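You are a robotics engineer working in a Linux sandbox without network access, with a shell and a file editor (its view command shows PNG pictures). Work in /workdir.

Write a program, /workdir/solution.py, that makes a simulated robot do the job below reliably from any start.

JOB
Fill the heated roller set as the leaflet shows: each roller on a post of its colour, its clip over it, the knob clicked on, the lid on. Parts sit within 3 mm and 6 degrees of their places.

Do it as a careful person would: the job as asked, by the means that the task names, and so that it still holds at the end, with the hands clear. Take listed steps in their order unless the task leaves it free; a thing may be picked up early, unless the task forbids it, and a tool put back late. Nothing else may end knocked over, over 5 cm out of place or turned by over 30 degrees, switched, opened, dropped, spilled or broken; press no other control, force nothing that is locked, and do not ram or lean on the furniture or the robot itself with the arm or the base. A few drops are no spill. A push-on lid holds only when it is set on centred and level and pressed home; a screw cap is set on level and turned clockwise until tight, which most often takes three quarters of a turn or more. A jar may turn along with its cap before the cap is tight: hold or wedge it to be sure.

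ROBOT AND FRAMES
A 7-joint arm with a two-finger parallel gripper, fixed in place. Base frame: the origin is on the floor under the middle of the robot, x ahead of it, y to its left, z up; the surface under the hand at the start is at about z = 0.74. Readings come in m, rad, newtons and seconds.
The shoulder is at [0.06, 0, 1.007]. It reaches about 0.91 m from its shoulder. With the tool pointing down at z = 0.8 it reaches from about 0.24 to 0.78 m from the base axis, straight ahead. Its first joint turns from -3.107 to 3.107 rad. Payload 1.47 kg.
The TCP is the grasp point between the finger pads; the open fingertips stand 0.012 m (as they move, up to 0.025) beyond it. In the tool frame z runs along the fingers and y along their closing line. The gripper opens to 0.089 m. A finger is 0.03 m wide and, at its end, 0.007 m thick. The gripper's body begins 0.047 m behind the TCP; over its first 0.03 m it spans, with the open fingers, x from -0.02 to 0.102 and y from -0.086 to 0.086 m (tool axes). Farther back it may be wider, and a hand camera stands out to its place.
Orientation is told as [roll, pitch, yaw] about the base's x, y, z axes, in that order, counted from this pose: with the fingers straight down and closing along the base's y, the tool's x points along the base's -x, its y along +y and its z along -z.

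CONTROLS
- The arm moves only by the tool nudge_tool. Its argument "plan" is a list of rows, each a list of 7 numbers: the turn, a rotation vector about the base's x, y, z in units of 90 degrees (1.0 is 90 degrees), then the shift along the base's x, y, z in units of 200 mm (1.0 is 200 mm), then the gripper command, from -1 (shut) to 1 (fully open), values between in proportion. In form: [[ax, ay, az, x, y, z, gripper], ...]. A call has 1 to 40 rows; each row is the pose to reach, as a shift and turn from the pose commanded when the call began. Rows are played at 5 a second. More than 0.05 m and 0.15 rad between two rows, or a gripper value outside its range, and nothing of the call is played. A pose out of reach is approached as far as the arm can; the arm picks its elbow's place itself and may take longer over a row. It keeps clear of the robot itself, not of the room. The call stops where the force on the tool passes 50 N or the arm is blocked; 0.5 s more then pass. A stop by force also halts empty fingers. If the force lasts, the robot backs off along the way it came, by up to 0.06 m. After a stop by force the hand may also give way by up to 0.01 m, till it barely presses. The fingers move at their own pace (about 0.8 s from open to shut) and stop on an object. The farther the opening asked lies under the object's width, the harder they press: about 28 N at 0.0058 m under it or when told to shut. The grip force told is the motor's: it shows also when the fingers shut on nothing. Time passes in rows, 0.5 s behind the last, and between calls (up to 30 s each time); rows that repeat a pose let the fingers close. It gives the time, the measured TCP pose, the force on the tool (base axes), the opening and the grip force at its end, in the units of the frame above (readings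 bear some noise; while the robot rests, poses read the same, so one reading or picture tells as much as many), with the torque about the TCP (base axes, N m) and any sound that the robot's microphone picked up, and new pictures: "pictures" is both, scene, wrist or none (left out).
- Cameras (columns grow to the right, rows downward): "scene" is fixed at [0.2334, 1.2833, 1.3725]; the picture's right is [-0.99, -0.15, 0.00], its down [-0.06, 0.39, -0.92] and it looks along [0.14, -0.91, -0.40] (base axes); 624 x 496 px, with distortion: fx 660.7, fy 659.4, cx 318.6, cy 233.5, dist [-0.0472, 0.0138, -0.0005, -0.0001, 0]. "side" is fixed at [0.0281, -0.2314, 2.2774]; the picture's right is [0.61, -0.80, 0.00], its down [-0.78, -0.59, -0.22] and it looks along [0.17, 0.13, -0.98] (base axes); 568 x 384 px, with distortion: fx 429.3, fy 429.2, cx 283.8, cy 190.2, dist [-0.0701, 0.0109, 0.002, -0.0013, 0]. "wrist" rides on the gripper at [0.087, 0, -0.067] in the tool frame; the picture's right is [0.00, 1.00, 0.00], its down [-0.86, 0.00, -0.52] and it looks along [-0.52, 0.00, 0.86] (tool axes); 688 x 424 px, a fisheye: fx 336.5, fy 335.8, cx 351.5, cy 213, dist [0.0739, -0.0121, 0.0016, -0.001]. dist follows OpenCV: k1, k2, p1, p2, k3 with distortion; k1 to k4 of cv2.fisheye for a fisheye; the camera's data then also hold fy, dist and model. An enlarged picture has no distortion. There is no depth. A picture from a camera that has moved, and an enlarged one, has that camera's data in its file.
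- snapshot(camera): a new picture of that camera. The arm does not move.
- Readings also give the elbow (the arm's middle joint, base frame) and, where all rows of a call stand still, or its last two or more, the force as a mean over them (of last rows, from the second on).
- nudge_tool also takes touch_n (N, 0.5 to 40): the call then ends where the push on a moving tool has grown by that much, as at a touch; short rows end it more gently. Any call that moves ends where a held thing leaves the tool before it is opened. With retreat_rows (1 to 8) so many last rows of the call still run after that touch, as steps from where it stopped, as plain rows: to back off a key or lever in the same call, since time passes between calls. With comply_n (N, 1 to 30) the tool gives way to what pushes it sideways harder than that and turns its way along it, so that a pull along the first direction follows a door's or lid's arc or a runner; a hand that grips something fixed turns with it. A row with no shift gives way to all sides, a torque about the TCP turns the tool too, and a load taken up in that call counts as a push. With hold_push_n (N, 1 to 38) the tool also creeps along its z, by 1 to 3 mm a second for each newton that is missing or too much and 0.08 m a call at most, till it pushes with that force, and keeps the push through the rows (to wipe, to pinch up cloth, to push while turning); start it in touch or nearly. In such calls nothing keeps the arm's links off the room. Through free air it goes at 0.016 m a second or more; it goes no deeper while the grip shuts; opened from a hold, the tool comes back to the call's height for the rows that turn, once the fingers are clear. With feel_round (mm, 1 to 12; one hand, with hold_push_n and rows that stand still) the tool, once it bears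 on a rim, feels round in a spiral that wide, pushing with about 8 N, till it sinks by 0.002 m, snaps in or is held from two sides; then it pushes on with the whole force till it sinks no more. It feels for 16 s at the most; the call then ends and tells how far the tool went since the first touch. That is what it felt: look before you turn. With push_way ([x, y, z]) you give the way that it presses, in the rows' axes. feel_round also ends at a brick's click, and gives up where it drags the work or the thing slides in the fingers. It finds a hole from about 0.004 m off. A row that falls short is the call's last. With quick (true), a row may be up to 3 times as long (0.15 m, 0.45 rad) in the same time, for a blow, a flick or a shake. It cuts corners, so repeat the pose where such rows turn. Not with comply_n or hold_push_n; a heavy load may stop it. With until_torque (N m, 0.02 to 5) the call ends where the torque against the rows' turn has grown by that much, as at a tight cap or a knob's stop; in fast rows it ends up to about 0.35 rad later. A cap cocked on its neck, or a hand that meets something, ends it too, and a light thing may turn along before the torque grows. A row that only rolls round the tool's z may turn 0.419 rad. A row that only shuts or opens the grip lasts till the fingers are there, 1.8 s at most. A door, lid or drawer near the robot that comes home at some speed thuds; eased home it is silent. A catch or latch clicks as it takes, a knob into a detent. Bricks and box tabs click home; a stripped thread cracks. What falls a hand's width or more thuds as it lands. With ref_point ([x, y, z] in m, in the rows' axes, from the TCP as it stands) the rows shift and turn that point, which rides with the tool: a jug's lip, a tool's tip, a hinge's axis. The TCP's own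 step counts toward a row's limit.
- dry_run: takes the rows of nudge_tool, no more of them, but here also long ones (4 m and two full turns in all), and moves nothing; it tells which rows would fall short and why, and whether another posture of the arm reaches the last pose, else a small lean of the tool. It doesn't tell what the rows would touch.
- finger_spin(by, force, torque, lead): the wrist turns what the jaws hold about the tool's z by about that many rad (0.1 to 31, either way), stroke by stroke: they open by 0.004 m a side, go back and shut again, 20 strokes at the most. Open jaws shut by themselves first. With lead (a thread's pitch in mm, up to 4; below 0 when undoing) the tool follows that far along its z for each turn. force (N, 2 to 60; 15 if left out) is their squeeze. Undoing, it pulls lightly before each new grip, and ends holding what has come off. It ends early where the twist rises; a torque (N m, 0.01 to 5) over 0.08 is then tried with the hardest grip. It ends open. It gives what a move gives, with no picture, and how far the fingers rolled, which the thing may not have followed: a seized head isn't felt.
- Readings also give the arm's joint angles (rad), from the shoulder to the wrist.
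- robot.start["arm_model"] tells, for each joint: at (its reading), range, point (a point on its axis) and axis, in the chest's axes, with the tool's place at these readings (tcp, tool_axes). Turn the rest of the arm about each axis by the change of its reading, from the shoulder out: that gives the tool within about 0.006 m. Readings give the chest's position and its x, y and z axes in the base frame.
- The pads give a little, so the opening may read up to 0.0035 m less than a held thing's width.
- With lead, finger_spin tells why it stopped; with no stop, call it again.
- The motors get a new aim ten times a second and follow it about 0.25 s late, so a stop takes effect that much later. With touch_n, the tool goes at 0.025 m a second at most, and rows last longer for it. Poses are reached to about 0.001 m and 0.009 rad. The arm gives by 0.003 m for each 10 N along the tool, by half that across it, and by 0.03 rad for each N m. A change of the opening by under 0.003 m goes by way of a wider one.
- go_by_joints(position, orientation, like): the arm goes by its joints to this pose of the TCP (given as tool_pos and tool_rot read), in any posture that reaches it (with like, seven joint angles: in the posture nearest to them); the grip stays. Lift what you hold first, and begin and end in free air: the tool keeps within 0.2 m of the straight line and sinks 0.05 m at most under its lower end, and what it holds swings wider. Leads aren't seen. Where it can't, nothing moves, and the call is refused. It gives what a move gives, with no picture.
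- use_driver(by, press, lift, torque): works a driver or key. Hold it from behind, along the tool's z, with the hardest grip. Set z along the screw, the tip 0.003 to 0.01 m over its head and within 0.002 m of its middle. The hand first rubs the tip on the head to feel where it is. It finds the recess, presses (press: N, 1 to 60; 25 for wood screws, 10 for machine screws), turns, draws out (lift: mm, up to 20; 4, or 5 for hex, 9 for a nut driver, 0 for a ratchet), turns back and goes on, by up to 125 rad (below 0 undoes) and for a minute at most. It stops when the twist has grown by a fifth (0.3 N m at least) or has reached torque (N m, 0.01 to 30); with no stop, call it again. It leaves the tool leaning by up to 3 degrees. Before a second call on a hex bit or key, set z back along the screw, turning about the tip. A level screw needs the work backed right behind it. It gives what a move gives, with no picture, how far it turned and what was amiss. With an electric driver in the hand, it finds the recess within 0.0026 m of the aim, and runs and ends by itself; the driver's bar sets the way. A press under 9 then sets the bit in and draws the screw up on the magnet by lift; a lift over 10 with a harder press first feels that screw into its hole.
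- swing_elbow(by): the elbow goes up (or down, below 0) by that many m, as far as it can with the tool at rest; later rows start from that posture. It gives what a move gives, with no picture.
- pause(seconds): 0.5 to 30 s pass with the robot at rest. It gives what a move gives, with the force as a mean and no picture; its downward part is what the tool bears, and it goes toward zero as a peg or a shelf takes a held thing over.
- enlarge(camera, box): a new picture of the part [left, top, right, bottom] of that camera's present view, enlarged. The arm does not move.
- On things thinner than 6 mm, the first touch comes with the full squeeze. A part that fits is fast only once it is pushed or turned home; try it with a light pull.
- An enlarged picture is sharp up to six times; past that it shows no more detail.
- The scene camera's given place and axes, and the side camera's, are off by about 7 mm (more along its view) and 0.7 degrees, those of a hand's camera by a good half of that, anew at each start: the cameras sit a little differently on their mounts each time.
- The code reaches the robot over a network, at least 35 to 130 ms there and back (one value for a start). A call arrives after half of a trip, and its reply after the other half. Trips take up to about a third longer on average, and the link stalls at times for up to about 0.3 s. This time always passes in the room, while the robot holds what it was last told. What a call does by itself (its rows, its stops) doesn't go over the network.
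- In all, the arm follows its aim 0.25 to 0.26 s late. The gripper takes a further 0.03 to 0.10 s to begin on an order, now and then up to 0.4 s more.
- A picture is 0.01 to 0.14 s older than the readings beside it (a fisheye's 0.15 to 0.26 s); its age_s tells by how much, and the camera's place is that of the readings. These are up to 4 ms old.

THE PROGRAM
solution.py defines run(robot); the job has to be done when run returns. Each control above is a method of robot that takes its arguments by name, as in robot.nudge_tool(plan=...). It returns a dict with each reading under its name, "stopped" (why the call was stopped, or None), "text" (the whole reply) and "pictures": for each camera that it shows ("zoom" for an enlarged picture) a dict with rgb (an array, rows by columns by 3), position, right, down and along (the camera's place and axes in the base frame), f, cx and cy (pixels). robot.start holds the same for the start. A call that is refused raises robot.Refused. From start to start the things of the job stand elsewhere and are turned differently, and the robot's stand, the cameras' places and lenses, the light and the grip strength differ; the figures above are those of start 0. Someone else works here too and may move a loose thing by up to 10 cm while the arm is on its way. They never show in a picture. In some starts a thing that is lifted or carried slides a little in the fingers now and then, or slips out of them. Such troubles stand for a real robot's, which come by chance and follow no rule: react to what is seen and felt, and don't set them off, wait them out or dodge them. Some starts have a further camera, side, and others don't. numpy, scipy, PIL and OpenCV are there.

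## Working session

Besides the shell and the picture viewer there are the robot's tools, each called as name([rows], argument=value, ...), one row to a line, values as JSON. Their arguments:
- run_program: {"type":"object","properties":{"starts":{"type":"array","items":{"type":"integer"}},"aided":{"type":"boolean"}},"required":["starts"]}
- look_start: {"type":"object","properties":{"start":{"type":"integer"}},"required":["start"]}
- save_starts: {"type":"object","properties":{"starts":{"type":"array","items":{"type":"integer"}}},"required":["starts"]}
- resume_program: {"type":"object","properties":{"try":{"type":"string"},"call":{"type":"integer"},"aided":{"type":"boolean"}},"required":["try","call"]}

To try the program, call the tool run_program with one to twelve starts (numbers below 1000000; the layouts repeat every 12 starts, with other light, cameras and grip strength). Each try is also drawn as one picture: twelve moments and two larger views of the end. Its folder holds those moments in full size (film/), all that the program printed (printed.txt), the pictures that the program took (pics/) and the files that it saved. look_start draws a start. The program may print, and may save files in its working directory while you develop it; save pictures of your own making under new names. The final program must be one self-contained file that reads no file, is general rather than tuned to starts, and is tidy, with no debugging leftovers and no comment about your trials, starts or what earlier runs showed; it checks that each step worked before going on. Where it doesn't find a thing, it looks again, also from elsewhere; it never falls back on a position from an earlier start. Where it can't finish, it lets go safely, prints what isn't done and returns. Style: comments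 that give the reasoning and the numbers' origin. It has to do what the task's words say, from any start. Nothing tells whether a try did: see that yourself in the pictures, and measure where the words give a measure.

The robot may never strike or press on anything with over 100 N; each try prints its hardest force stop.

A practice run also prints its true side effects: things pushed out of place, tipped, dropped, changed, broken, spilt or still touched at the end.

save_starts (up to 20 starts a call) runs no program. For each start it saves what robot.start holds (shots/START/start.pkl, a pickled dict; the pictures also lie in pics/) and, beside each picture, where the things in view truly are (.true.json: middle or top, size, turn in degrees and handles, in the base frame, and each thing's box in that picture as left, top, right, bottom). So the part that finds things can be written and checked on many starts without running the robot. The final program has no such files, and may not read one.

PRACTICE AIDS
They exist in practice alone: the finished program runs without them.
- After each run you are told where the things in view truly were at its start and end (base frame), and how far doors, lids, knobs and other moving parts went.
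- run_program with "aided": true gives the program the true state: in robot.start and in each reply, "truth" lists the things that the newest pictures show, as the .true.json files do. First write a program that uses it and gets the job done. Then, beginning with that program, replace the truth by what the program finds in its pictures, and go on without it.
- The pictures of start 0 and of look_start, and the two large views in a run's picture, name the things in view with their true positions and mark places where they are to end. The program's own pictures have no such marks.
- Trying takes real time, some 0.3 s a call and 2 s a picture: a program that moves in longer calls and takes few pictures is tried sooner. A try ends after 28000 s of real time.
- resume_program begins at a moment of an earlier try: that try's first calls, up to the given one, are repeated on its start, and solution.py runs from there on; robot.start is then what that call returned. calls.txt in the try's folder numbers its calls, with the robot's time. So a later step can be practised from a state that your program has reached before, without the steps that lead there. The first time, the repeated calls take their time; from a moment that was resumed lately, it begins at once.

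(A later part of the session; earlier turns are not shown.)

```bash
cd /workdir && cat src/a_base.py src/b_shape.py
```

```text
import collections
import functools
import itertools

import cv2
import numpy as np
from scipy import ndimage
from scipy.spatial import cKDTree
from scipy.spatial.transform import Rotation

UP = np.array([0.0, 0.0, 1.0])
TOOL_ZERO = np.diag([-1.0, 1.0, -1.0])  # the tool's axes where tool_rot reads zero


# ---------------------------------------------------------------- geometry

def unit(v):
    v = np.asarray(v, float)
    return v / np.maximum(np.linalg.norm(v, axis=-1, keepdims=True), 1e-12)


def turn(rotvec):
    return cv2.Rodrigues(np.asarray(rotvec, float))[0]


def rotvec_of(matrix):
    return Rotation.from_matrix(matrix).as_rotvec()


def heading(angle):
    return np.stack([np.cos(angle), np.sin(angle), np.zeros_like(angle, float)], -1)


def angle_between(a, b):
    return float(np.arccos(np.clip(unit(a) @ unit(b), -1, 1)))


def wrap(angle):
    return (angle + np.pi) % (2 * np.pi) - np.pi


def axes_from(z, y):
    """A rotation matrix with this z axis and a y axis as near to y as can be."""
    z = unit(z)
    x = np.cross(y, z)
    if np.linalg.norm(x) < 1e-6:
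        x = np.cross(np.roll(z, 1) + [0.3, 0.1, 0.2], z)
    x = unit(x)
    return np.column_stack([x, np.cross(z, x), z])


def lattice(low, high, step):
    return np.stack(np.meshgrid(*[np.arange(a, b + 1e-6, step) for a, b in zip(low, high)], indexing="ij"), -1)


def yaw_of(pose):
    return float(np.arctan2(pose.R[1, 0], pose.R[0, 0]))


class Pose:
    """A rigid placement: axes R (as columns) and origin p."""

    def __init__(self, R=np.eye(3), p=(0, 0, 0)):
        self.R, self.p = np.array(R, float), np.array(p, float)

    def __matmul__(self, other):
        return Pose(self.R @ other.R, self.R @ other.p + self.p)

    def inverse(self):
        return Pose(self.R.T, -self.R.T @ self.p)

    def out(self, points):
        return np.asarray(points, float) @ self.R.T + self.p

    def into(self, points):
        return (np.asarray(points, float) - self.p) @ self.R

    def shifted(self, by):
        return Pose(self.R, self.p + by)

    def nudged(self, step):
        """Shifted by step[:3] and turned by step[3:], both in its own axes."""
        return self @ Pose(turn(step[3:]), step[:3])


def tool_axes(yaw, lean=0.0):
    """Fingers down, turned by yaw; a positive lean brings the camera's view toward the vertical."""
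    return Rotation.from_euler("xyz", [0, lean, yaw]).as_matrix() @ TOOL_ZERO


# ---------------------------------------------------------------- kinematics

class Kinematics:
    """The arm's joint model, used to tell beforehand what it can reach and in which posture."""

    def __init__(self, start):
        model = start["arm_model"]
        self.chest = Pose(np.array(start["chest axes"]).T, start["chest position"])
        self.at = np.array(model["at"])
        self.low, self.high = np.array(model["range"]).T
        self.low[3] = 0.55  # the elbow is straight at 0.4, where the arm can't be steered well
        self.points, self.axes = np.array(model["point"]), unit(model["axis"])
        self.tool = Pose(np.array(model["tool_axes"]).T, model["tcp"])
        self.shoulder = self.chest.out(self.points[0])

    def forward(self, joints):
        """The tool's pose, and a point on each joint's axis with that axis."""
        R, p = self.chest.R, self.chest.p
        points, axes = np.empty((7, 3)), np.empty((7, 3))
        for i in range(7):
            points[i], axes[i] = R @ self.points[i] + p, R @ self.axes[i]
            R = R @ turn(self.axes[i] * (joints[i] - self.at[i]))
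            p = points[i] - R @ self.points[i]
        return Pose(R, p) @ self.tool, points, axes

    def bearing(self, point):
        return np.arctan2(point[1] - self.shoulder[1], point[0] - self.shoulder[0])

    def solve(self, pose, seed=None):
        """Joint angles for a tool pose with the elbow straight up (third joint at zero), or None.
        They keep off the joints' stops, since the arm picks a slightly different posture itself."""
        if np.linalg.norm(pose.out([0, 0, -0.247]) - self.shoulder) > 0.72:  # the links' sum, to the wrist
            return None
        if seed is None:
            bearing = self.bearing(pose.p - 0.2 * pose.R[:, 2])
            yaw = np.arctan2(pose.R[0, 1], -pose.R[1, 1])
            seed = [bearing, 0.1, 0, 1.6, 0, 1.4, wrap(bearing - yaw)]
        joints, free = np.array(seed, float), [0, 1, 3, 4, 5, 6]
        for _ in range(30):
            tool, points, axes = self.forward(joints)
            error = np.r_[pose.p - tool.p, 0.3 * rotvec_of(pose.R @ tool.R.T)]
            if np.linalg.norm(error) < 3e-4:
                joints[6] = wrap(joints[6])
                return joints if np.all((joints > self.low + 0.15) & (joints < self.high - 0.15)) else None
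            J = np.vstack([np.cross(axes, tool.p - points).T, 0.3 * axes.T])[:, free]
            step = J.T @ np.linalg.solve(J @ J.T + 1e-4 * np.eye(6), error)
            joints[free] += step * min(1.0, 0.5 / np.abs(step).max())
        return None


# ---------------------------------------------------------------- shapes

def outline_of_edges(eye, points, face_a, face_b, bevel):
    """Those edge points where one face is seen and the other is not, with the outward normal of the
    line of sight there and the edge's direction. A bevelled edge lies a little farther in."""
    sight = points - eye
    a, b = (face_a * sight).sum(1), (face_b * sight).sum(1)
    normal = unit(np.abs(b)[:, None] * face_a + np.abs(a)[:, None] * face_b)
    inset = bevel * np.minimum(np.abs(a), np.abs(b)) / np.hypot(a, b)
    keep = a * b < 0
    return (points - inset[:, None] * normal)[keep], normal[keep], np.cross(face_a, face_b)[keep]


class Tube:
    """A cylinder about z, centred on its origin. With `gap` it is a shell, open toward -y over
    twice that angle."""

    def __init__(self, radius, length, inner=0.0, gap=0.0, bevel=0.0):
        self.radius, self.length, self.inner, self.gap = radius, length, inner, gap
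        self.half = np.array([radius, radius, length / 2])
        arc = heading(np.linspace(gap, 2 * np.pi - gap, 49)[:-1] + (np.pi - gap) / 48 - np.pi / 2)
        self.levels = np.linspace(-0.46, 0.46, max(int(length / 0.0025), 2))[:, None] * length * UP
        edges = []
        for end in (UP, -UP):
            edges.append((arc * radius + end * length / 2, arc, end, bevel))
            if gap:
                edges.append((arc * inner + end * length / 2, -arc, end, (radius - inner) / 2))
        for side in (1, -1) if gap else ():
            out = heading(side * gap - np.pi / 2)
            lip = side * np.cross(out, UP)
            edges += [(out * radius + self.levels, out, lip, 0.0), (out * inner + self.levels, -out, lip, 0.0)]
        self.edges = [np.concatenate([np.broadcast_to(e[i], e[0].shape) for e in edges]) for i in range(3)]
        self.edges.append(np.concatenate([np.full(len(e[0]), e[3]) for e in edges]))
        ring = heading(np.linspace(gap, 2 * np.pi - gap, 21) - np.pi / 2) * radius
        heights = np.linspace(-0.5, 0.5, int(length / 0.007) + 2)[:, None, None] * length * UP
        self.cloud = (ring + heights).reshape(-1, 3)

    def hits(self, eye, rays):
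        """Whether lines of sight, in the shape's frame, meet it."""
        ex, ey, ez = eye[..., 0], eye[..., 1], eye[..., 2]
        dx, dy, dz = rays[..., 0], rays[..., 1], rays[..., 2] + 1e-9
        flat = dx * dx + dy * dy + 1e-10
        nearest = -(ex * dx + ey * dy) / flat
        miss = (ex * dy - ey * dx) ** 2 / flat
        middle, span = -ez / dz, self.length / 2 / np.abs(dz)
        chord = np.sqrt(np.maximum(self.radius ** 2 - miss, 0) / flat)
        enter, leave = np.maximum(nearest - chord, middle - span), np.minimum(nearest + chord, middle + span)
        if not self.gap:
            return enter < leave
        hollow = np.sqrt(np.maximum(self.inner ** 2 - miss, 0) / flat)
        slope = float(np.tan(self.gap))

        def solid(t):
            return np.abs(ex + t * dx) > -(ey + t * dy) * slope

        near_end, far_start = np.minimum(leave, nearest - hollow), np.maximum(enter, nearest + hollow)
        return (((enter < near_end) & (solid(enter) | solid(near_end)))
                | ((far_start < leave) & (solid(far_start) | solid(leave))))

    def outline(self, eye):
        pieces = [outline_of_edges(eye, *self.edges)]
        away = np.hypot(eye[0], eye[1])
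        for side in (1, -1) if away > self.radius else ():
            out = heading(np.arctan2(eye[1], eye[0]) + side * np.arccos(self.radius / away))
            points = out * self.side_radius(self.levels[:, 2:]) + self.levels
            pieces.append((points, np.broadcast_to(out, points.shape), np.broadcast_to(UP, points.shape)))
        points, normal, along = (np.concatenate(p) for p in zip(*pieces))
        keep = ~self.hits(eye, points + 0.001 * normal - eye) if self.gap else slice(None)
        return points[keep], normal[keep], along[keep]

    def side_radius(self, z):
        return np.full_like(z, self.radius)

    def distance(self, points):
        d = np.stack([np.hypot(points[..., 0], points[..., 1]) - self.radius,
                      np.abs(points[..., 2]) - self.length / 2], -1)
        return np.linalg.norm(np.maximum(d, 0), axis=-1) + np.minimum(d.max(-1), 0)


class Spool(Tube):
    """A roller: between its two 4 mm rims the ribbed body is 0.8 mm slimmer all round."""

    def side_radius(self, z):
        return self.radius - 0.0008 * (np.abs(z) < self.length / 2 - 0.004)


class Block:
    """A box centred on its origin, with rounded upright corners."""

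    def __init__(self, size, corner=0.0, bevel=0.0, spacing=0.005):
        self.half = half = np.array(size) / 2
        self.length = size[2]
        axes, edges, faces = np.eye(3), [], []
        for i in range(3):
            j, k = (i + 1) % 3, (i + 2) % 3
            extent = half[i] - (bevel if i == 2 else corner)
            line = np.linspace(-extent, extent, int(extent / 0.0015) + 2)[:, None] * axes[i]
            for a in (axes[j], -axes[j]):
                for b in (axes[k], -axes[k]):
                    edges.append((line + (a + b) * half, a, b, 0.586 * corner if i == 2 else bevel))
            ticks = [np.linspace(-h, h, 2 if n == i else int(2 * h / spacing) + 2) for n, h in enumerate(half)]
            faces.append(np.stack(np.meshgrid(*ticks), -1).reshape(-1, 3))
        self.edges = [np.concatenate([np.broadcast_to(e[i], e[0].shape) for e in edges]) for i in range(3)]
        self.edges.append(np.concatenate([np.full(len(e[0]), e[3]) for e in edges]))
        self.cloud = np.concatenate(faces)
        core = np.clip(self.cloud[:, :2], corner - half[:2], half[:2] - corner)
        beyond = self.cloud[:, :2] - core
        self.cloud[:, :2] = core + unit(beyond) * np.minimum(np.linalg.norm(beyond, axis=1), corner)[:, None]

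    def hits(self, eye, rays):
        rays = rays + 1e-9
        middle, span = -eye / rays, self.half.astype(rays.dtype) / np.abs(rays)
        return (middle - span).max(-1) < (middle + span).min(-1)

    def outline(self, eye):
        return outline_of_edges(eye, *self.edges)

    def distance(self, points):
        return box_distance(points, self.half)


def box_distance(points, half):
    d = np.abs(points) - half
    return np.linalg.norm(np.maximum(d, 0), axis=-1) + np.minimum(d.max(-1), 0)


class Thing:
    """A shape of some colour at some place."""

    def __init__(self, kind, colour, shape, pose):
        self.kind, self.colour, self.shape, self.pose = kind, colour, shape, pose
        self.match = 0.0
        self.relief = None

    def __str__(self):
        return self.kind if self.colour == "dark" else f"{self.colour} {self.kind}"

    def at(self, pose):
        return Thing(self.kind, self.colour, self.shape, pose)

    def hits(self, eye, rays):
        return self.shape.hits(self.pose.into(eye), rays @ self.pose.R)

    def distance(self, points):
        return self.shape.distance(self.pose.into(points))

    def cloud(self):
        return self.pose.out(self.shape.cloud)

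    def whole(self):
        """The lid is known by its handle; its clear box hangs under that."""
        return [self, LID_BOX.at(self.pose @ LID_BOX.pose)] if self.kind == "lid" else [self]

    def like(self, other):
        return self.shape is other.shape

    def tilt(self):
        return angle_between(self.pose.R[:, 2], UP)


# The set's measures (m), taken from calibrated close-ups and from the gripper's opening on the parts.
TABLE = 0.74
BOARD = 0.008  # the thickness of the boards that some parts stand on
COLOURS = ("purple", "teal", "pink")  # large, medium, small: the leaflet's order
ROLLER_RADIUS = dict(purple=0.018, teal=0.015, pink=0.012)
SHAPES = {("knob", "dark"): Tube(0.015, 0.0175, bevel=0.0006),
          ("lid", "dark"): Block((0.07, 0.015, 0.025), corner=0.005, bevel=0.0006)}  # known by its handle
for _colour, _radius in ROLLER_RADIUS.items():
    SHAPES["roller", _colour] = Spool(_radius, 0.062, bevel=0.0008)
    SHAPES["clip", _colour] = Tube(_radius + 0.0026, 0.056, inner=_radius + 0.0006, gap=np.radians(50))
LID_BOX = Thing("lid box", "clear", Block((0.184, 0.150, 0.078), corner=0.003), Pose(p=(0, 0, -0.0515)))
LEAFLET = Block((0.44, 0.315, 0.01), spacing=0.02)  # an A3 card, and 0.01 to each side for doubt

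# The heater's frame: origin at the foot of the middle post, x along the rows, y away from the panel.
DECK_HEIGHT = 0.0475
ROW_Y = dict(purple=0.051, teal=0.0, pink=-0.045)
COLUMN_X = (-0.06, 0.0, 0.06)
POST_RADIUS = dict(purple=0.008, teal=0.006, pink=0.0045)
POST_LENGTH = 0.054
PANEL_Z = -0.0075
SHAFT = Thing("shaft", "steel", Tube(0.003, 0.008), Pose(p=(0.055, -0.097, PANEL_Z + 0.004)))
DECK = Thing("deck", "slate", Block((0.176, 0.142, -PANEL_Z), 0.004, 0.0006), Pose(p=(0, 0.006, PANEL_Z / 2)))
BODY = Thing("body", "white", Block((0.204, 0.214, 0.04), 0.018), Pose(p=(0, -0.017, PANEL_Z - 0.02)))
POSTS, DISCS, SEATS = [], [], []  # SEATS: each part as it is to sit, in the leaflet's order
for _colour in COLOURS:
    for _kind in ("roller", "clip"):
        _shape = SHAPES[_kind, _colour]
        SEATS += [Thing(_kind, _colour, _shape, Pose(p=(x, ROW_Y[_colour], _shape.half[2]))) for x in COLUMN_X]
    for _x in COLUMN_X:
        POSTS.append(Thing("post", "steel", Tube(POST_RADIUS[_colour], POST_LENGTH),
                           Pose(p=(_x, ROW_Y[_colour], POST_LENGTH / 2))))
        DISCS.append(Thing("disc", _colour, Tube(ROLLER_RADIUS[_colour] - 0.002, 0.0002),
                           Pose(p=(_x, ROW_Y[_colour], 0.0002))))
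SEATS.append(Thing("knob", "dark", SHAPES["knob", "dark"],
                   Pose(p=(*SHAFT.pose.p[:2], PANEL_Z + SHAPES["knob", "dark"].half[2]))))
SEATS.append(Thing("lid", "dark", SHAPES["lid", "dark"],
                   Pose(p=(*DECK.pose.p[:2], PANEL_Z + LID_BOX.shape.half[2] - LID_BOX.pose.p[2]))))


OPEN = 0.089
FINGER_BOXES = 10  # so many of the hand's boxes, the first ones, are its fingers


def hand_boxes(opening):
    """Centres and half sizes of boxes round the hand (tool frame), read off side views of it. The
    fingers swing on links, so they stand farther out the more they are shut."""
    tip, y = fingertip(opening), opening / 2
    elbow_y = np.interp(opening, [0.011, 0.049, 0.089], [0.058, 0.074, 0.087])
    elbow_z = np.interp(opening, [0.011, 0.049, 0.089], [-0.040, -0.046, -0.060])
    middle_y = (y + 0.017 + elbow_y) / 2
    sided = [(-0.016, 0.016, y, y + 0.007, tip - 0.040, tip),  # pad
             (-0.008, 0.008, y, y + 0.014, tip - 0.040, tip - 0.007),  # its backing
             (-0.015, 0.015, y, y + 0.018, tip - 0.075, tip - 0.039),  # knuckle
             (-0.008, 0.008, y, middle_y, -0.09, tip - 0.048),  # links
             (-0.008, 0.008, y, elbow_y, -0.09, elbow_z + 0.006)]
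    spans = sided + [(a, b, -d, -c, e, f) for a, b, c, d, e, f in sided]
    spans += [(-0.028, 0.028, -0.053, 0.053, -0.085, -0.047),  # body
              (-0.038, 0.038, -0.053, 0.053, -0.150, -0.085),
              (-0.057, -0.03, -0.015, 0.015, -0.123, -0.080),  # box on its back
              (0.075, 0.113, -0.016, 0.016, -0.102, -0.064),  # camera
              (0.03, 0.085, -0.008, 0.008, -0.135, -0.090),  # its stalk
              (-0.046, 0.046, -0.055, 0.055, -0.290, -0.150)]  # wrist
    spans = np.array(spans).reshape(-1, 3, 2)
    return spans.mean(2), np.diff(spans, axis=2)[..., 0] / 2


def fingertip(opening):
    return float(np.interp(opening, [0.0, 0.025, 0.037, 0.049, 0.07, 0.089],
                           [0.0235, 0.025, 0.0246, 0.0235, 0.019, 0.012]))


CORNERS = np.array([[x, y, z] for x in (-1, 1) for y in (-1, 1) for z in (-1, 1)], float)
```

```bash
cd /workdir && cat src/c_view.py
```

```text
# ---------------------------------------------------------------- pictures

def sample(image, pixels):
    """Bilinear values of a one-channel image at (..., 2) pixels."""
    h, w = image.shape
    x, y = np.clip(pixels[..., 0], 0, w - 1.001), np.clip(pixels[..., 1], 0, h - 1.001)
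    i, j = y.astype(int), x.astype(int)
    a, b = y - i, x - j
    return ((1 - a) * ((1 - b) * image[i, j] + b * image[i, j + 1])
            + a * ((1 - b) * image[i + 1, j] + b * image[i + 1, j + 1]))


def disc(radius):
    return cv2.getStructuringElement(cv2.MORPH_ELLIPSE, (2 * radius + 1, 2 * radius + 1))


def camera_pose(picture):
    u, _, vt = np.linalg.svd(np.column_stack([picture[k] for k in ("right", "down", "along")]))
    return Pose(u @ vt, picture["position"])


class Camera:
    """What is known of the hand's camera: its told mount, the error of that, and its colour cast."""

    def __init__(self, picture, tool):
        self.mount = tool.inverse() @ camera_pose(picture)
        self.error = Pose()
        self.gain = np.ones(3, np.float32)

    def balance(self, views, heater):
        """Scales the colour channels till the heater's white panel is grey."""
        panel = heater.out(lattice([-0.08, -0.112, PANEL_Z], [0.08, -0.08, PANEL_Z], 0.004).reshape(-1, 3))
        colours = []
        for view in views:
            pixels = view.project(panel)
            columns, rows = pixels[view.shows(pixels)].astype(int).T
            colours.append(view.map("smooth")[rows, columns] / self.gain + 1)
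            view.forget()
        colours = np.concatenate(colours)
        self.gain = np.median(colours[:, 1:2] / colours, axis=0).astype(np.float32)


class View:
    """One picture of the hand's camera, plain (fisheye) or enlarged (pinhole)."""

    def __init__(self, picture, camera, opening):
        self.rgb = np.ascontiguousarray(picture["rgb"])
        self.height, self.width = self.rgb.shape[:2]
        self.camera, self.opening = camera, opening
        self.given = camera_pose(picture)
        self.tool = self.given @ camera.mount.inverse()
        self.focal = np.array([picture["f"], picture.get("fy", picture["f"])])
        self.centre = np.array([picture["cx"], picture["cy"]]) - 0.5  # told from the first pixel's corner
        self.dist = np.array(picture["dist"], float) if picture.get("model") == "fisheye" else None
        self._maps = {}

    @property
    def pose(self):
        return self.given @ self.camera.error

    def _bend(self, angle):
        a2, k = angle * angle, self.dist
        return angle * (1 + a2 * (k[0] + a2 * (k[1] + a2 * (k[2] + a2 * k[3]))))

    def project(self, points):
        local = self.pose.into(points)
        xy, z = local[..., :2], local[..., 2:]
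        if self.dist is None:
            return xy / np.maximum(z, 1e-3) * self.focal + self.centre
        r = np.maximum(np.linalg.norm(xy, axis=-1, keepdims=True), 1e-9)
        return xy / r * self._bend(np.minimum(np.arctan2(r, z), 1.5)) * self.focal + self.centre

    def rays(self, pixels):
        xy = (np.asarray(pixels, float) - self.centre) / self.focal
        r = np.maximum(np.linalg.norm(xy, axis=-1, keepdims=True), 1e-9)
        angles = np.linspace(0, 1.5, 300)
        angle = np.arctan(r) if self.dist is None else np.interp(r, self._bend(angles), angles)
        return np.concatenate([xy / r * np.sin(angle), np.cos(angle)], -1) @ self.pose.R.T

    def pixel_size(self, point):
        return np.linalg.norm(point - self.pose.p) / self.focal[0]

    def largest_span(self, length):
        """How many pixels a length can take up on things that stand on the table."""
        return length * self.focal[0] / max(self.pose.p[2] - TABLE - 0.1, 0.08)

    def shows(self, pixels, past_fingers=True):
        inside = ((pixels >= 3) & (pixels <= [self.width - 4, self.height - 4])).all(-1)
        return inside & (sample(self.map("clear"), pixels) > 0.99) if past_fingers else inside

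    def map(self, name, colour=None):
        if (name, colour) not in self._maps:
            make = getattr(self, "_" + name)
            self._maps[name, colour] = make(colour) if colour else make()
        return self._maps[name, colour]

    def forget(self):
        self._maps = {}

    def covered_by(self, clouds):
        """1 inside the outline of any of these convex clouds of points."""
        cover = np.zeros((self.height, self.width), np.uint8)
        for cloud in clouds:
            cv2.fillConvexPoly(cover, cv2.convexHull(np.clip(self.project(cloud), -2e4, 2e4).astype(np.int32)), 1)
        return cover

    def _clear(self):
        """Zero where the fingers, or the fisheye's black corners, hide the room."""
        cube = lattice([-1, -1, -1], [1, 1, 1], 1).reshape(-1, 3)
        fingers = list(zip(*hand_boxes(self.opening)))[:FINGER_BOXES]
        clear = 1 - self.covered_by([self.tool.out(centre + cube * (half + 0.001)) for centre, half in fingers])
        if self.dist is not None:
            rows, columns = np.ogrid[:self.height, :self.width]
            clear[np.hypot(columns - self.centre[0], rows - self.centre[1]) > 1.13 * self.focal[0]] = 0
        return clear

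    def _smooth(self):
        return cv2.GaussianBlur(self.rgb.astype(np.float32), (0, 0), 0.8) * self.camera.gain

    def _grey(self):
        return self.map("smooth").mean(2)

    def _tint(self, colour):
        """High on things of this colour and linear in the light, so its steepest fall marks their
        outline. Table, wood, greys and shadows all lie on one line from yellow to blue; the weights
        measure the way across that line, teal to one side, pink and purple to the other."""
        if colour not in COLOURS:
            return -self.map("smooth")[..., 0]
        across = self.map("smooth") @ np.array([0.86, -1.37, 0.51], np.float32)
        return -across if colour == "teal" else across

    def _mask(self, colour):
        """1 where this colour is, at about half the saturation of its palest part."""
        red, green, blue = np.moveaxis(self.map("smooth"), 2, 0)
        grey = self.map("grey")
        if colour not in COLOURS:
            plain = np.abs(self.map("tint", "pink")) < 0.13 * (grey + 12)
            if colour == "slate":
                return (plain & (red < 0.62 * np.percentile(red[::4, ::4], 80))).astype(np.uint8)
            # Knob and handle are darker than all round them. Unlike a shadow, their sheen is bluish.
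            around = ndimage.grey_closing(red, int(self.largest_span(0.045)))
            return (plain & (red < around * np.where(blue > red, 0.74, 0.52))).astype(np.uint8)
        strong = self.map("tint", colour) > 0.13 * (grey + 12)
        if colour == "teal":
            return (strong & (blue > 0.8 * green)).astype(np.uint8)
        bluish = blue - green > 0.9 * (red - green)
        return (strong & (bluish if colour == "purple" else ~bluish & (blue > 0.93 * green))).astype(np.uint8)

    def _filled(self, colour):
        """The mask with bores and slots filled in."""
        mask = self.map("mask", colour).copy()
        contours, tree = cv2.findContours(mask, cv2.RETR_CCOMP, cv2.CHAIN_APPROX_SIMPLE)
        largest = self.largest_span(0.02) ** 2
        holes = [c for c, t in zip(contours, tree[0] if contours else ()) if t[3] >= 0 and cv2.contourArea(c) < largest]
        return cv2.drawContours(mask, holes, -1, 1, -1)

    def _known(self, colour):
        """1 where a thing of this colour would show: not behind the fingers or other coloured parts."""
        others = sum(self.map("mask", c) for c in COLOURS if c != colour)
        others = cv2.dilate(cv2.morphologyEx(others, cv2.MORPH_OPEN, np.ones((3, 3))), np.ones((3, 3)))
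        return self.map("clear") * (others == 0)


# ---------------------------------------------------------------- fitting shapes to pictures

def find_outline(thing, view, reach, others=(), held=False):
    """Looks across the thing's expected outline, up to `reach` (m) to each side, for its edge.
    Gives the outline points that found one, the normals of the planes of sight through those edges,
    and how many points were looked for."""
    eye = view.pose.p
    points, normal, along = thing.shape.outline(thing.pose.into(eye))
    points, normal, along = thing.pose.out(points), normal @ thing.pose.R.T, along @ thing.pose.R.T
    pixels = view.project(points)
    keep = view.shows(pixels, past_fingers=not held or thing.colour == "dark")
    sight = unit(thing.pose.p - eye)
    for other in others:
        apart = other.pose.p - eye
        if np.linalg.norm(apart - sight * (apart @ sight)) > 0.05 + np.linalg.norm(thing.shape.half):
            continue
        if other.colour == thing.colour and np.linalg.norm(other.pose.p - thing.pose.p) < 0.01:
            continue  # the thing itself
        hides = (np.linalg.norm(points - eye, axis=1) > np.linalg.norm(apart) - 0.01) | (other.colour == thing.colour)
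        for offset in (-0.0015, 0.0015):
            keep &= ~(hides & other.hits(eye, points + offset * normal - eye))
    points, normal, along, pixels = points[keep], normal[keep], along[keep], pixels[keep]
    if not len(points):
        return points, normal, 0
    tangent = unit(view.project(points + 1e-4 * along) - pixels)
    across = tangent[:, ::-1] * [1, -1]
    across *= np.sign(((view.project(points + 1e-4 * normal) - pixels) * across).sum(1))[:, None]

    span = max(reach / view.pixel_size(thing.pose.p), 2.0)
    step = max(0.5, span / 16)
    offsets = np.arange(-np.ceil(span / step) - 6, np.ceil(span / step) + 7) * step
    lines = pixels[:, None] + offsets[:, None] * across[:, None]
    fall = -ndimage.gaussian_filter1d(sample(view.map("tint", thing.colour), lines), 1.0, axis=1, order=1)
    mask = sample(view.map("mask", thing.colour), lines)
    leaves = np.maximum(mask[:, :-12], mask[:, 3:-9]) - np.minimum(mask[:, 12:], mask[:, 9:-3])
    merit = fall[:, 6:-6] * (0.15 + np.maximum(leaves, 0)) * np.exp(-0.7 * (offsets[6:-6] / span) ** 2)
    best, rows = merit.argmax(1), np.arange(len(points))
    near = best[:, None] + 6 + np.arange(-4, 5)
    peak = fall[rows, best + 6]
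    weights = np.maximum(fall[rows[:, None], near] - 0.5 * peak[:, None], 0) + 1e-9
    edge = pixels + ((weights * offsets[near]).sum(1) / weights.sum(1))[:, None] * across
    found = (leaves[rows, best] > 0.5) & (peak > 0.7 * step)
    plane = unit(np.cross(view.rays(edge), along))
    plane *= np.sign((plane * normal).sum(1))[:, None]
    return points[found], plane[found], len(points)


def edge_weights(errors, view, point, reach):
    """Edges are good to about half a pixel, the camera's place to 0.15 mm; far ones count less."""
    noise = np.hypot(0.5 * view.pixel_size(point), 0.00015)
    return 1 / (noise ** 2 * (1 + (errors / max(noise, reach / 5)) ** 2) ** 2)


FREE = np.array([0.01, 0.01, 0.01, 0.3, 0.3, 0.3])
LEVEL = np.array([0.01, 0.01, 0.01, 1e-6, 1e-6, 0.3])
ON_TABLE = np.array([0.003, 0.003, 1e-6, 1e-6, 1e-6, 0.03])


def refine(pose, pieces, views, reaches, slack=FREE, others=(), held=False):
    """Moves a pose till the outlines of its pieces (things in its frame) lie on the pictures' edges.
    `slack` is how far it may be expected to shift and turn along each of its own axes. Also gives
    the share of the outline that has an edge on it."""
    first, support = pose, 0.0
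    for reach in reaches:
        found, sought = [], 0
        for view in views:
            for piece in pieces:
                points, planes, count = find_outline(piece.at(pose @ piece.pose), view, reach, others, held)
                found.append((view, pose.into(points), planes))
                sought += count
        for _ in range(3):
            gone = first.inverse() @ pose
            A, b = np.diag(slack ** -2.0), -np.r_[gone.p, rotvec_of(gone.R)] / slack ** 2
            close = 0
            for view, local, planes in found:
                errors = ((pose.out(local) - view.pose.p) * planes).sum(1)
                normals = planes @ pose.R
                J = np.hstack([normals, np.cross(local, normals)])
                weighted = J.T * edge_weights(errors, view, pose.p, reach) / 8  # neighbours err alike
                A, b = A + weighted @ J, b - weighted @ errors
                close += (np.abs(errors) < 0.0006 + 0.7 * view.pixel_size(pose.p)).sum()
            pose = pose.nudged(np.linalg.solve(A, b))
        support = close / max(sought, 30)
    return pose, support


class Evidence:
    """Lines of sight round a place, each marked as showing a colour or not."""

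    def __init__(self, views, colour, place, radius, explained=(), count=22, held=False):
        self.eyes, self.rays, self.marks = [], [], []
        ticks = np.linspace(-1, 1, count)
        disc = np.stack(np.meshgrid(ticks, ticks, 0), -1).reshape(-1, 3)
        disc = disc[np.linalg.norm(disc, axis=1) <= 1] * radius
        for view in views:
            eye = view.pose.p
            points = place + disc @ axes_from(place - eye, [0.3, 0.8, 0.1]).T
            pixels, rays = view.project(points), unit(points - eye)
            known = view.shows(pixels, past_fingers=False)
            if not held or colour == "dark":
                known &= sample(view.map("known", colour), pixels) > 0.5
            for thing in explained:
                if thing.colour == colour and np.linalg.norm(thing.pose.p - place) < 0.25:
                    known &= ~thing.hits(eye, rays)
                elif thing.kind == "body":
                    known &= np.all([thing.distance(points - back * rays) > 0 for back in (0.02, 0.035, 0.05)], 0)
            if known.mean() > 0.2:
                self.eyes.append(eye)
                self.rays.append(rays[known].astype(np.float32))
                self.marks.append(sample(view.map("filled", colour), pixels[known]).astype(np.float32))

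    def count(self, shape, R, p):
        """For each pose: how many marked and unmarked lines of sight the shape covers."""
        marked, covered = np.zeros(len(p)), np.zeros(len(p))
        for eye, rays, marks in zip(self.eyes, self.rays, self.marks):
            hit = shape.hits(((eye - p)[:, None] @ R).astype(np.float32), rays @ R.astype(np.float32))
            marked += hit @ marks
            covered += hit.sum(1)
        return marked, covered - marked

    def climb(self, shape, R, p, spread, rng, rounds=6):
        """From many poses, breeds the one whose silhouette covers the marks best. `spread` is the
        first round's scatter: shift and turn about the base's axes, and spin about the shape's own."""
        for i in range(rounds + 1):
            marked, unmarked = self.count(shape, R, p)
            best = np.argsort(unmarked - marked)[:6]
            if i == rounds:
                return Pose(R[best[0]], p[best[0]])
            steps = rng.normal(size=(72, 7)) * spread * 0.72 ** i
            steps[:6] = 0
            parents = np.tile(best, 12)
            p = p[parents] + steps[:, :3]
            R = (Rotation.from_rotvec(steps[:, 3:6]).as_matrix() @ R[parents]
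                 @ Rotation.from_rotvec(steps[:, 6:] * UP).as_matrix())


def upright(pose):
    return Pose(axes_from(UP, pose.R[:, 1]), pose.p)


def top_up(pose):
    """Rollers and clips are alike at both ends: call the higher one the top."""
    return pose if pose.R[2, 2] >= 0 else Pose(pose.R * [-1, 1, -1], pose.p)


def coverage(thing, views, others):
    """How many lines of sight through the thing show its colour, and how many don't."""
    evidence = Evidence(views, thing.colour, thing.pose.p, np.linalg.norm(thing.shape.half), others)
    return np.ravel(evidence.count(thing.shape, thing.pose.R[None], thing.pose.p[None]))


def settle(thing, views, others, reaches=(0.004, 0.002, 0.0015)):
    """Refines a thing's pose and rates it from 0 to 1: its outline must lie on edges, and its
    inside must have its colour."""
    piece = [thing.at(Pose())]
    pose, support = refine(thing.pose, piece, views, reaches, FREE, others)
    pose = top_up(pose)
    if thing.kind != "lid" and angle_between(pose.R[:, 2], UP) < 0.09:
        pose, support = refine(upright(pose), piece, views, reaches[-1:], LEVEL, others)
    fitted = thing.at(pose)
    marked, unmarked = coverage(fitted, views, others)
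    fitted.match = support * (marked / max(marked + unmarked, 20)) ** 2
    return fitted


def recognise(views, colour, kinds, place, others, rng):
    """The best of all ways that one of these kinds of part could stand, lie or lean near a place."""
    evidence = Evidence(views, colour, place, 0.03 if kinds == ("knob",) else 0.052, others)
    guesses = []
    for kind in kinds:
        shape = SHAPES[kind, colour]
        for tilt, wobble in [(0.0, 0.0)] if kind == "lid" else [(0.0, 0.0), (0.7, 0.25), (np.pi / 2, 0.06)]:
            angles = rng.uniform(-np.pi, np.pi, (160, 3))
            angles[:, 1] = tilt
            R = Rotation.from_euler("ZYZ", angles).as_matrix()
            p = place + rng.normal(size=(160, 3)) * 0.006
            spread = np.array([0.004, 0.004, 0.004, wobble, wobble, 0.2, 0.5 * (kind == "clip")])
            pose = evidence.climb(shape, R, p, spread, rng)
            (marked,), (unmarked,) = evidence.count(shape, pose.R[None], pose.p[None])
            guesses.append((marked - unmarked, Thing(kind, colour, shape, pose)))
    top = max(gain for gain, _ in guesses)
    return max((settle(thing, views, others) for gain, thing in guesses if gain >= top - 0.25 * abs(top)),
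               key=lambda thing: thing.match)


def best_views(views, place, count=5):
    """The views that show a place, nearest first."""
    showing = [v for v in views if v.shows(v.project(place + 0.012 * CORNERS)).mean() > 0.7]
    return sorted(showing, key=lambda v: np.linalg.norm(v.pose.p - place))[:count]


def occupied(views, colours, grid, known):
    """For each colour, the grid points where nearly all the views that could tell show it. A view
    can't tell behind a known thing of that colour, nor, for low points, behind the heater."""
    votes, voters = np.zeros((2, len(colours), len(grid)), np.uint8)
    for view in views:
        pixels = np.round(view.project(grid)).astype(int)
        inside = np.flatnonzero(view.shows(pixels, past_fingers=False))
        columns, rows = pixels[inside].T
        screened = view.covered_by([t.cloud() for t in known if t.kind == "body"])[rows, columns]
        screened &= grid[inside, 2] < TABLE + 0.04
        for i, colour in enumerate(colours):
            taken = cv2.dilate(view.covered_by([t.cloud() for t in known if t.colour == colour]), disc(2))
            solid = cv2.erode(cv2.dilate(view.map("filled", colour), disc(4)), disc(3))[rows, columns]
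            tells = (view.map("known", colour) > taken)[rows, columns] & (solid >= screened)
            voters[i, inside] += tells
            votes[i, inside] += tells * solid
    return {c: grid[(votes[i] >= 2) & (votes[i] >= 0.74 * voters[i])] for i, c in enumerate(colours)}


def explain(views, colour, kinds, points, known, rng):
    """Accounts for a cloud of occupied points by parts, the bulkiest lump first."""
    found = []
    for thing in known:
        points = points[thing.distance(points) > 0.008]
    for _ in range(16):
        if not len(points):
            break
        bulk = cKDTree(points).query_ball_point(points, 0.02, return_length=True)
        if bulk.max() < 8:
            break
        apart = np.linalg.norm(points - points[bulk.argmax()], axis=1)
        place = points[apart < 0.035].mean(0)
        thing = recognise(best_views(views, place), colour, kinds, place, known + found, rng)
        keep = apart > 0.02
        if thing.match > 0.3 and all(other.distance(thing.cloud()).min() > -0.008 for other in known + found):
            found.append(thing)
            keep = (apart > 0.01) & (thing.distance(points) > 0.008)
        points = points[keep]
    return found


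GRIP_SLACK = np.array([0.002, 0.0004, 0.002, 0.004, 0.03, 0.05])  # the pads fix y, and the turn about x


def locate_in_hand(held, view, others, rng):
    """Where a held thing (tool frame) really is. It may have slid along the pads, swivelled between
    them or rolled."""
    def fit(guess):
        pose, support = refine(view.tool, [guess], [view], (0.004, 0.002, 0.001, 0.001), GRIP_SLACK, others, held=True)
        fitted = held.at(view.tool.inverse() @ pose @ guess.pose)
        fitted.match = support
        return fitted

    best = fit(held)
    if best.match > 0.75:
        return best
    evidence = Evidence([view], held.colour, view.tool.out(held.pose.p), 0.06, others, count=36, held=True)
    spread, slips = np.array([0.008, 0.008, 0.3, 0.3 * (held.kind == "clip")]), np.zeros((1, 4))
    for scale in (1.0, 0.5, 0.25, 0.12):
        slips = slips[rng.integers(len(slips), size=300)] + rng.normal(size=(300, 4)) * spread * scale
        poses = [view.tool.nudged([x, 0, z, 0, swivel, 0]) @ held.pose.nudged([0, 0, 0, 0, 0, roll])
                 for x, z, swivel, roll in slips]
        marked, unmarked = evidence.count(held.shape, np.array([p.R for p in poses]), np.array([p.p for p in poses]))
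        order = np.argsort(unmarked - marked)
        slips = slips[order[:8]]
    return max(best, fit(held.at(view.tool.inverse() @ poses[order[0]])), key=lambda thing: thing.match)
```

```bash
cd /workdir && cat src/d_world.py src/f_arm.py src/rec.py
```

```text
# ---------------------------------------------------------------- the heater

def spot_heater(view, centre, span, height, yaws):
    """Searches one view, redrawn as from above, for the heater's pattern: three rows of colour on a
    dark deck with a light rim. Gives the best pose and its score, 1 at most."""
    cell = 0.003
    ground = lattice([*(centre[:2] - span - 0.15), height], [*(centre[:2] + span + 0.15), height], cell)[:, :, 0]
    pixels = view.project(ground)
    seen = view.shows(pixels)
    maps = {c: (sample(view.map("filled" if c in COLOURS else "mask", c), pixels) * seen).astype(np.float32)
            for c in COLOURS + ("slate",)}
    maps["deck"] = np.minimum(sum(maps.values()), 1)
    maps["rim"] = (seen - maps["deck"]).astype(np.float32)
    patch = lattice([-0.15, -0.15, 0], [0.15, 0.15, 0], cell)[:, :, 0]
    best = (-1.0, None)
    for yaw in yaws:
        local = patch @ turn(yaw * UP)
        from_deck = DECK.distance(local * [1, 1, 0] + DECK.pose.p * UP)
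        shapes = {c: np.any([d.distance(local) < 0.001 for d in DISCS if d.colour == c], 0) for c in COLOURS}
        shapes["deck"] = from_deck < 0
        shapes["rim"] = (from_deck > 0.003) & (BODY.distance(local * [1, 1, 0] + BODY.pose.p * UP) < 0)
        score = 1.0
        for name, shape in shapes.items():
            share = cv2.matchTemplate(maps[name], (shape / shape.sum()).astype(np.float32), cv2.TM_CCORR)
            score = score * np.maximum(share, 0) ** (1 / 3 if name in COLOURS else 1)
        i, j = np.unravel_index(score.argmax(), score.shape)
        if score[i, j] > best[0]:
            best = (float(score[i, j]), Pose(turn(yaw * UP), ground[i + len(patch) // 2, j + len(patch) // 2]))
    return best[::-1]


def placed(pose, things):
    return [thing.at(pose @ thing.pose) for thing in things]


def calibrate(camera, heater, views):
    """The camera sits some millimetres off its told place. Seen from all sides, the heater's discs
    agree on one place only with the right correction: solve for both together."""
    own = []
    for view in views:
        pose, score = spot_heater(view, heater.p, 0.03, heater.p[2], yaw_of(heater) + np.arange(-2, 3) * 0.035)
        if score > 0.15:
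            pose, support = refine(pose, DISCS, [view], (0.005, 0.003, 0.0015), LEVEL, placed(pose, POSTS))
            if support > 0.6:
                own.append((view, pose))
    if len(own) < 3:
        return heater, np.inf
    slack = np.r_[LEVEL * [1, 1, 0.2, 1, 1, 1], [0.008] * 3, [0.012] * 3]
    for _ in range(2):
        found = []
        for view, pose in own:
            for disc in placed(pose, DISCS):
                points, planes, _ = find_outline(disc, view, 0.0012, placed(pose, POSTS))
                found.append((view, pose.into(points), planes @ view.pose.R))
        for reach in (0.2, 0.05, 0.005, 0.001, 0.001):
            A, b, left = np.diag(slack ** -2.0), np.zeros(12), []
            for view, local, planes in found:
                seen_from = view.pose.inverse() @ heater
                points, normals = seen_from.out(local), planes @ seen_from.R
                errors = (points * planes).sum(1)
                J = np.hstack([normals, np.cross(local, normals), -planes, -np.cross(points, planes)])
                weighted = J.T * edge_weights(errors, view, heater.p, reach)
                A, b = A + weighted @ J, b - weighted @ errors
                left.append(errors)
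            step = np.linalg.solve(A, b)
            heater, camera.error = heater.nudged(step[:6]), camera.error.nudged(step[6:])
        own = [(view, heater) for view, _ in own]
    return heater, float(np.median(np.abs(np.concatenate(left))))


# ---------------------------------------------------------------- the rest of the table

def find_leaflet(views, rng):
    """The leaflet leans on an easel. Its print, matched between views, gives points on its front.
    Gives a list with a block in its place, or an empty one."""
    finder, features = cv2.SIFT_create(1500), []
    for view in views:
        grey = cv2.normalize(cv2.cvtColor(view.rgb, cv2.COLOR_RGB2GRAY), None, 0, 255, cv2.NORM_MINMAX)
        keys, descriptors = finder.detectAndCompute(grey, view.map("clear"))
        if len(keys) > 2:
            features.append((view.pose.p, view.rays([key.pt for key in keys]), descriptors))
    points = [np.empty((0, 3))]
    for i, (eye_a, rays_a, descriptors_a) in enumerate(features):
        for eye_b, rays_b, descriptors_b in features[i + 1:i + 3]:
            in_plane = np.abs(unit(np.cross(rays_a, eye_b - eye_a)) @ rays_b.T) < 0.004
            likeness = unit(descriptors_a) @ unit(descriptors_b).T
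            a = np.flatnonzero((likeness * in_plane).max(1) > np.maximum(likeness.max(1) - 0.01, 0.85))
            u, v = rays_a[a], rays_b[(likeness * in_plane)[a].argmax(1)]
            normal = np.cross(u, v)
            depth = (np.cross(eye_b - eye_a, v) * normal).sum(1) / ((normal ** 2).sum(1) + 1e-9)
            points.append(eye_a + depth[:, None] * u)
    points = np.concatenate(points)
    points = points[(np.abs(points[:, 2] - TABLE - 0.2) < 0.185) & (np.linalg.norm(points[:, :2], axis=1) < 1.3)]
    best = np.zeros(len(points), bool)
    for _ in range(1500 if len(points) > 30 else 0):
        a, b, c = points[rng.choice(len(points), 3, replace=False)]
        normal = unit(np.cross(b - a, c - a))
        on_plane = np.abs((points - a) @ normal) < 0.004
        if 0.1 < abs(normal[2]) < 0.85 and on_plane.sum() > best.sum():
            best = on_plane
    points = points[best]
    if len(points) < 30:
        return []
    points = points[cKDTree(points).query(points, 8)[0][:, -1] < 0.06]
    normal = np.linalg.svd(points - points.mean(0), full_matrices=False)[2][2]
    front = Pose(axes_from(normal * np.sign(normal[2]), UP), points.mean(0))
    across = front.into(points)[:, 0]
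    foot = (TABLE - front.p[2]) / front.R[2, 1]
    middle = [(across.min() + across.max()) / 2, foot + LEAFLET.half[1], -LEAFLET.half[2]]
    return [Thing("leaflet", "white", LEAFLET, front @ Pose(p=middle))]


def find_boards(views):
    """The height of the ground in each cell of the map: the table, or a board where it looks like
    wood. Red less blue is about 0.06 of the brightness on the table and 0.34 on wood."""
    ground = lattice([*MAP_LOW + 0.0015, TABLE + BOARD], [*MAP_HIGH - 0.001, TABLE + BOARD], 4 * CELL)[:, :, 0]
    votes = np.zeros(ground.shape[:2])
    for view in views:
        pixels, smooth = view.project(ground), view.map("smooth")
        warmth = (smooth[..., 0] - smooth[..., 2]) / (view.map("grey") + 12)
        bare = sum(view.map("mask", colour) for colour in COLOURS + ("dark",)) == 0
        votes += view.shows(pixels) * sample(np.sign(warmth - 0.21) * bare, pixels)
    wood = cv2.morphologyEx((votes > 0).astype(np.uint8), cv2.MORPH_OPEN, disc(3))
    wood = cv2.morphologyEx(wood, cv2.MORPH_CLOSE, disc(8))
    return np.float32(TABLE + BOARD * np.kron(wood, np.ones((4, 4), np.uint8)))


class Table:
    """What is known of the table: the heater with its filled seats, the loose parts, the rest."""

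    def __init__(self, heater, views, rng):
        self.rng = rng
        self.leaflet, self.ground = find_leaflet(views, rng), find_boards(views)
        self.loose, self.filled = [], []
        self.move_heater(heater)
        self.take_stock(views)
        self.level_places = self._level_places()

    def _level_places(self):
        """Points 0.035 clear of a board's edge. They lie among the things that stand on the table,
        and so on the table."""
        outline = np.concatenate([t.cloud() for t in self.loose + self.assembly[:1]])[:, :2].astype(np.float32)
        hull = cv2.convexHull(outline)
        places = lattice([*outline.min(0), 0], [*outline.max(0), 0], 0.015).reshape(-1, 3)
        places = places[[cv2.pointPolygonTest(hull, p[:2].tolist(), True) > 0.04 for p in places]]
        around = np.array([self.ground[cells(places + 0.035 * heading(a))] for a in np.arange(12) * np.pi / 6])
        places[:, 2] = around[0]
        return places[np.ptp(around, axis=0) < 0.001]

    def move_heater(self, pose):
        self.heater, self.assembly = pose, placed(pose, [BODY, DECK, SHAFT] + POSTS + self.filled)

    def fill(self, seat):
        self.filled.append(seat)
        self.assembly += placed(self.heater, [seat])

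    def things(self):
        return self.leaflet + self.assembly + self.loose

    def others(self, thing=None):
        """All that may hide a thing, or be taken for it."""
        return [t for t in self.assembly + self.loose + placed(self.heater, DISCS) if t is not thing and t.kind != "deck"]

    def free_seats(self, part):
        """The seats for such a part that are empty and, for a clip, have their roller."""
        rollers = [tuple(seat.pose.p[:2]) for seat in self.filled]
        return [seat for seat in SEATS if seat.like(part) and seat not in self.filled
                and (seat.kind != "clip" or tuple(seat.pose.p[:2]) in rollers)]

    def missing(self, part):
        """How many such parts are unaccounted for."""
        return sum(map(part.like, SEATS)) - sum(map(part.like, self.filled + self.loose))

    def strike_off(self, views):
        """Forgets the loose parts that these views show to have left their places, and gives them."""
        gone = []
        for thing in self.loose:
            marked, unmarked = coverage(thing, best_views(views, thing.pose.p, 3), self.others(thing))
            if marked + unmarked > 60 and marked < unmarked:
                gone.append(thing)
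        self.loose = [thing for thing in self.loose if thing not in gone]
        return gone

    def take_stock(self, views, centre=np.zeros(3), radius=1.05):
        """Looks in these views, round a point, for all the parts that are unaccounted for."""
        low, high = np.maximum(centre[:2] - radius, MAP_LOW), np.minimum(centre[:2] + radius, MAP_HIGH)
        grid = lattice([*low, TABLE + 0.008], [*high, TABLE + 0.14], 0.006).reshape(-1, 3)
        grid = grid[(np.linalg.norm((grid - centre)[:, :2], axis=1) < radius) & (np.hypot(*grid.T[:2]) > 0.2)]
        body = self.assembly[0]
        grid = grid[body.distance(grid) > 0.003]
        for leaflet in self.leaflet:
            local = leaflet.pose.into(grid)
            grid = grid[(local[:, 2] > 0.014) | (np.abs(local[:, 0]) > LEAFLET.half[0])]
        wanted = {(seat.kind, seat.colour) for seat in SEATS if self.missing(seat)}
        clouds = occupied(views, sorted({colour for _, colour in wanted}), grid, self.others())
        searches = [(colour, ("roller", "clip"), clouds[colour]) for colour in COLOURS if colour in clouds]
        if ("lid", "dark") in wanted:
            searches.append(("dark", ("lid",), clouds["dark"][np.abs(clouds["dark"][:, 2] - TABLE - 0.095) < 0.018]))
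        if ("knob", "dark") in wanted:
            low_down = (clouds["dark"][:, 2] < TABLE + 0.035) | (body.distance(clouds["dark"]) < 0.03)
            searches.append(("dark", ("knob",), clouds["dark"][low_down]))
        for colour, kinds, points in searches:
            for thing in sorted(explain(views, colour, kinds, points, self.others(), self.rng), key=lambda t: -t.match):
                print("   saw", thing, np.round(thing.pose.p, 4), round(np.degrees(thing.tilt())), round(thing.match, 2), self.missing(thing))  #D
                if self.missing(thing):
                    self.loose.append(thing)

    def track_heater(self, views, held=None):
        """Fits the heater's pose anew, by its bare discs, its parts and its deck. False if it isn't
        near where it was."""
        covered = {tuple(seat.pose.p[:2]): seat for seat in self.filled if seat.colour != "dark"}
        pieces = [covered.get(tuple(mark.pose.p[:2]), mark) for mark in DISCS] + [DECK]
        others = [t for t in self.others() if t.kind not in ("body", "disc")] + ([held] if held else [])
        pose, support = refine(self.heater, pieces, views, (0.004, 0.002, 0.001), ON_TABLE, others)
        moved = np.linalg.norm(pose.out(DECK.shape.half * CORNERS) - self.heater.out(DECK.shape.half * CORNERS), axis=1)
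        print("   heater", np.round(self.heater.into(pose.p) * 1e3, 2), round(wrap(yaw_of(pose) - yaw_of(self.heater)) * 1e3, 1), round(support, 2))  #D
        if support > 0.3 and moved.max() > 0.001:  # less is within one picture's error
            self.move_heater(pose)
        return support > 0.3


# ---------------------------------------------------------------- the arm

GAZE = unit([-0.42, 0, 0.91])  # a line of sight (tool frame) that passes well clear of the fingers


class Arm:
    """Moves the hand and takes its pictures."""

    def __init__(self, robot):
        self.robot, self.reply = robot, robot.start
        self.model = Kinematics(robot.start)
        self.aim, self.opening = self.tool, OPEN
        self.lens = robot.start["pictures"]["wrist"]
        self.camera = Camera(self.lens, self.tool)

    @property
    def tool(self):
        return Pose(Rotation.from_euler("xyz", self.reply["tool_rot"]).as_matrix() @ TOOL_ZERO, self.reply["tool_pos"])

    @property
    def joints(self):
        return np.array(self.reply["joint angles"])

    @property
    def width(self):
        return self.reply["grip_width"]

    @property
    def force(self):
        return np.array(self.reply["wrist_force"])

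    def move(self, *poses, opening=None, speed=0.2, hold=0, **guards):
        """Goes through the poses in straight lines. False if something stopped it."""
        self.opening = self.opening if opening is None else float(np.clip(opening, 0, OPEN))
        path = [self.aim]
        for pose in poses:
            start = path[-1]
            shift, twist = pose.p - start.p, rotvec_of(pose.R @ start.R.T)
            count = int(max(np.linalg.norm(shift) / (0.2 * speed), np.linalg.norm(twist) / 0.14)) + 1
            path += [Pose(turn(twist * s) @ start.R, start.p + shift * s) for s in np.arange(1, count + 1) / count]
        path = (path[1:] or path) + path[-1:] * hold
        for first in range(0, len(path), 40):
            stretch = path[first:first + 40]
            plan = [np.r_[rotvec_of(pose.R @ self.aim.R.T) / (np.pi / 2), (pose.p - self.aim.p) / 0.2,
                          2 * self.opening / OPEN - 1].tolist() for pose in stretch]
            self.reply = self.robot.nudge_tool(plan=plan, **guards)
            arrived = not self.reply["stopped"] and "out of reach" not in self.reply["text"]
            gave_way = "comply_n" in guards or "hold_push_n" in guards
            self.aim = stretch[-1] if arrived and not gave_way else self.tool
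            if not arrived:
                return False
        return True

    def swing(self, pose, goal):
        """Turns all joints evenly to `goal`, the posture for this pose, in hops that are nearly straight."""
        start = self.joints
        hops = int(np.abs((goal - start) / [1.0, 1.2, 2.0, 1.5, 1.5, 1.5, 3.2]).max()) + 1
        for hop in range(hops):
            postures = [start + (goal - start) * (hop + s) / hops for s in np.linspace(0.125, 1, 8)]
            poses = [self.model.forward(joints)[0] for joints in postures]
            if hop == hops - 1:
                poses[-1] = pose
            if not self._go_by_joints(poses[-1], postures[-1]):
                if not self.move(*poses) or np.abs(self.joints - postures[-1]).max() > 0.15:
                    self._go_by_joints(poses[-1], postures[-1])
        return np.linalg.norm(self.tool.p - pose.p) < 0.01 and np.linalg.norm(self.tool.R - pose.R) < 0.07

    def _go_by_joints(self, pose, joints):
        try:
            self.reply = self.robot.go_by_joints(
                position=pose.p.tolist(), like=joints.tolist(),
                orientation=Rotation.from_matrix(pose.R @ TOOL_ZERO).as_euler("xyz").tolist())
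        except self.robot.Refused:
            return False
        stopped = self.reply["stopped"]
        self.reply = self.robot.pause(seconds=0.5)  # the arm lags by 0.25 s, and a picture by as much again
        self.aim = self.tool if stopped else pose
        return True

    def overview(self):
        return View(self.robot.snapshot(camera="wrist")["pictures"]["wrist"], self.camera, self.width)

    def close_up(self, points):
        """An enlarged picture of a square that takes in these points, as far as they are in view."""
        plain = View(self.lens, self.camera, self.width)
        plain.given = self.tool @ self.camera.mount
        size = np.array([plain.width, plain.height])
        pixels = np.clip(plain.project(points), 0, size)
        half = int(np.clip(np.ptp(pixels, axis=0).max() / 2, 60, plain.height // 2))
        middle = np.clip((pixels.min(0) + pixels.max(0)) / 2, half, size - half).astype(int)
        reply = self.robot.enlarge(camera="wrist", box=np.r_[middle - half, middle + half].tolist())
        return View(reply["pictures"]["zoom"], self.camera, self.width)

    def viewpoint(self, point, distance, yaw, lean):
        """The tool's pose from which the camera sees a point at this distance."""
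        R = tool_axes(yaw, lean)
        return Pose(R, point - R @ (self.camera.mount.p + distance * GAZE))

# ---- development recorder
import pickle as _pk, time as _tm
class _Rec:
    def __init__(s, robot):
        s._r=robot; s.start=robot.start; s.Refused=robot.Refused; s._f=open('log.pkl','wb'); s._n=0; s._t0=_tm.time(); s._save('start',{},robot.start,0)
    def _save(s,name,kw,r,dt):
        d=dict(r); d['pictures']={c:{**{k:v for k,v in p.items() if k!='rgb'},'jpg':cv2.imencode('.jpg',p['rgb'][:,:,::-1],[cv2.IMWRITE_JPEG_QUALITY,95,cv2.IMWRITE_JPEG_SAMPLING_FACTOR,cv2.IMWRITE_JPEG_SAMPLING_FACTOR_444])[1].tobytes()} for c,p in (r.get('pictures') or {}).items()}
        _pk.dump((s._n,name,kw,d,dt),s._f); s._f.flush()
    def note(s,name,obj):
        _pk.dump((s._n,'note',name,obj,0),s._f); s._f.flush()
    def __getattr__(s,name):
        f=getattr(s._r,name)
        def call(**kw):
            t=_tm.time(); s._n+=1
            try: r=f(**kw)
            except s.Refused as e:
                print('   [refused]',s._n,name,e); s._save(name,kw,{'refused':str(e)},_tm.time()-t); raise
            s._save(name,kw,r,_tm.time()-t); return r
        return call
```

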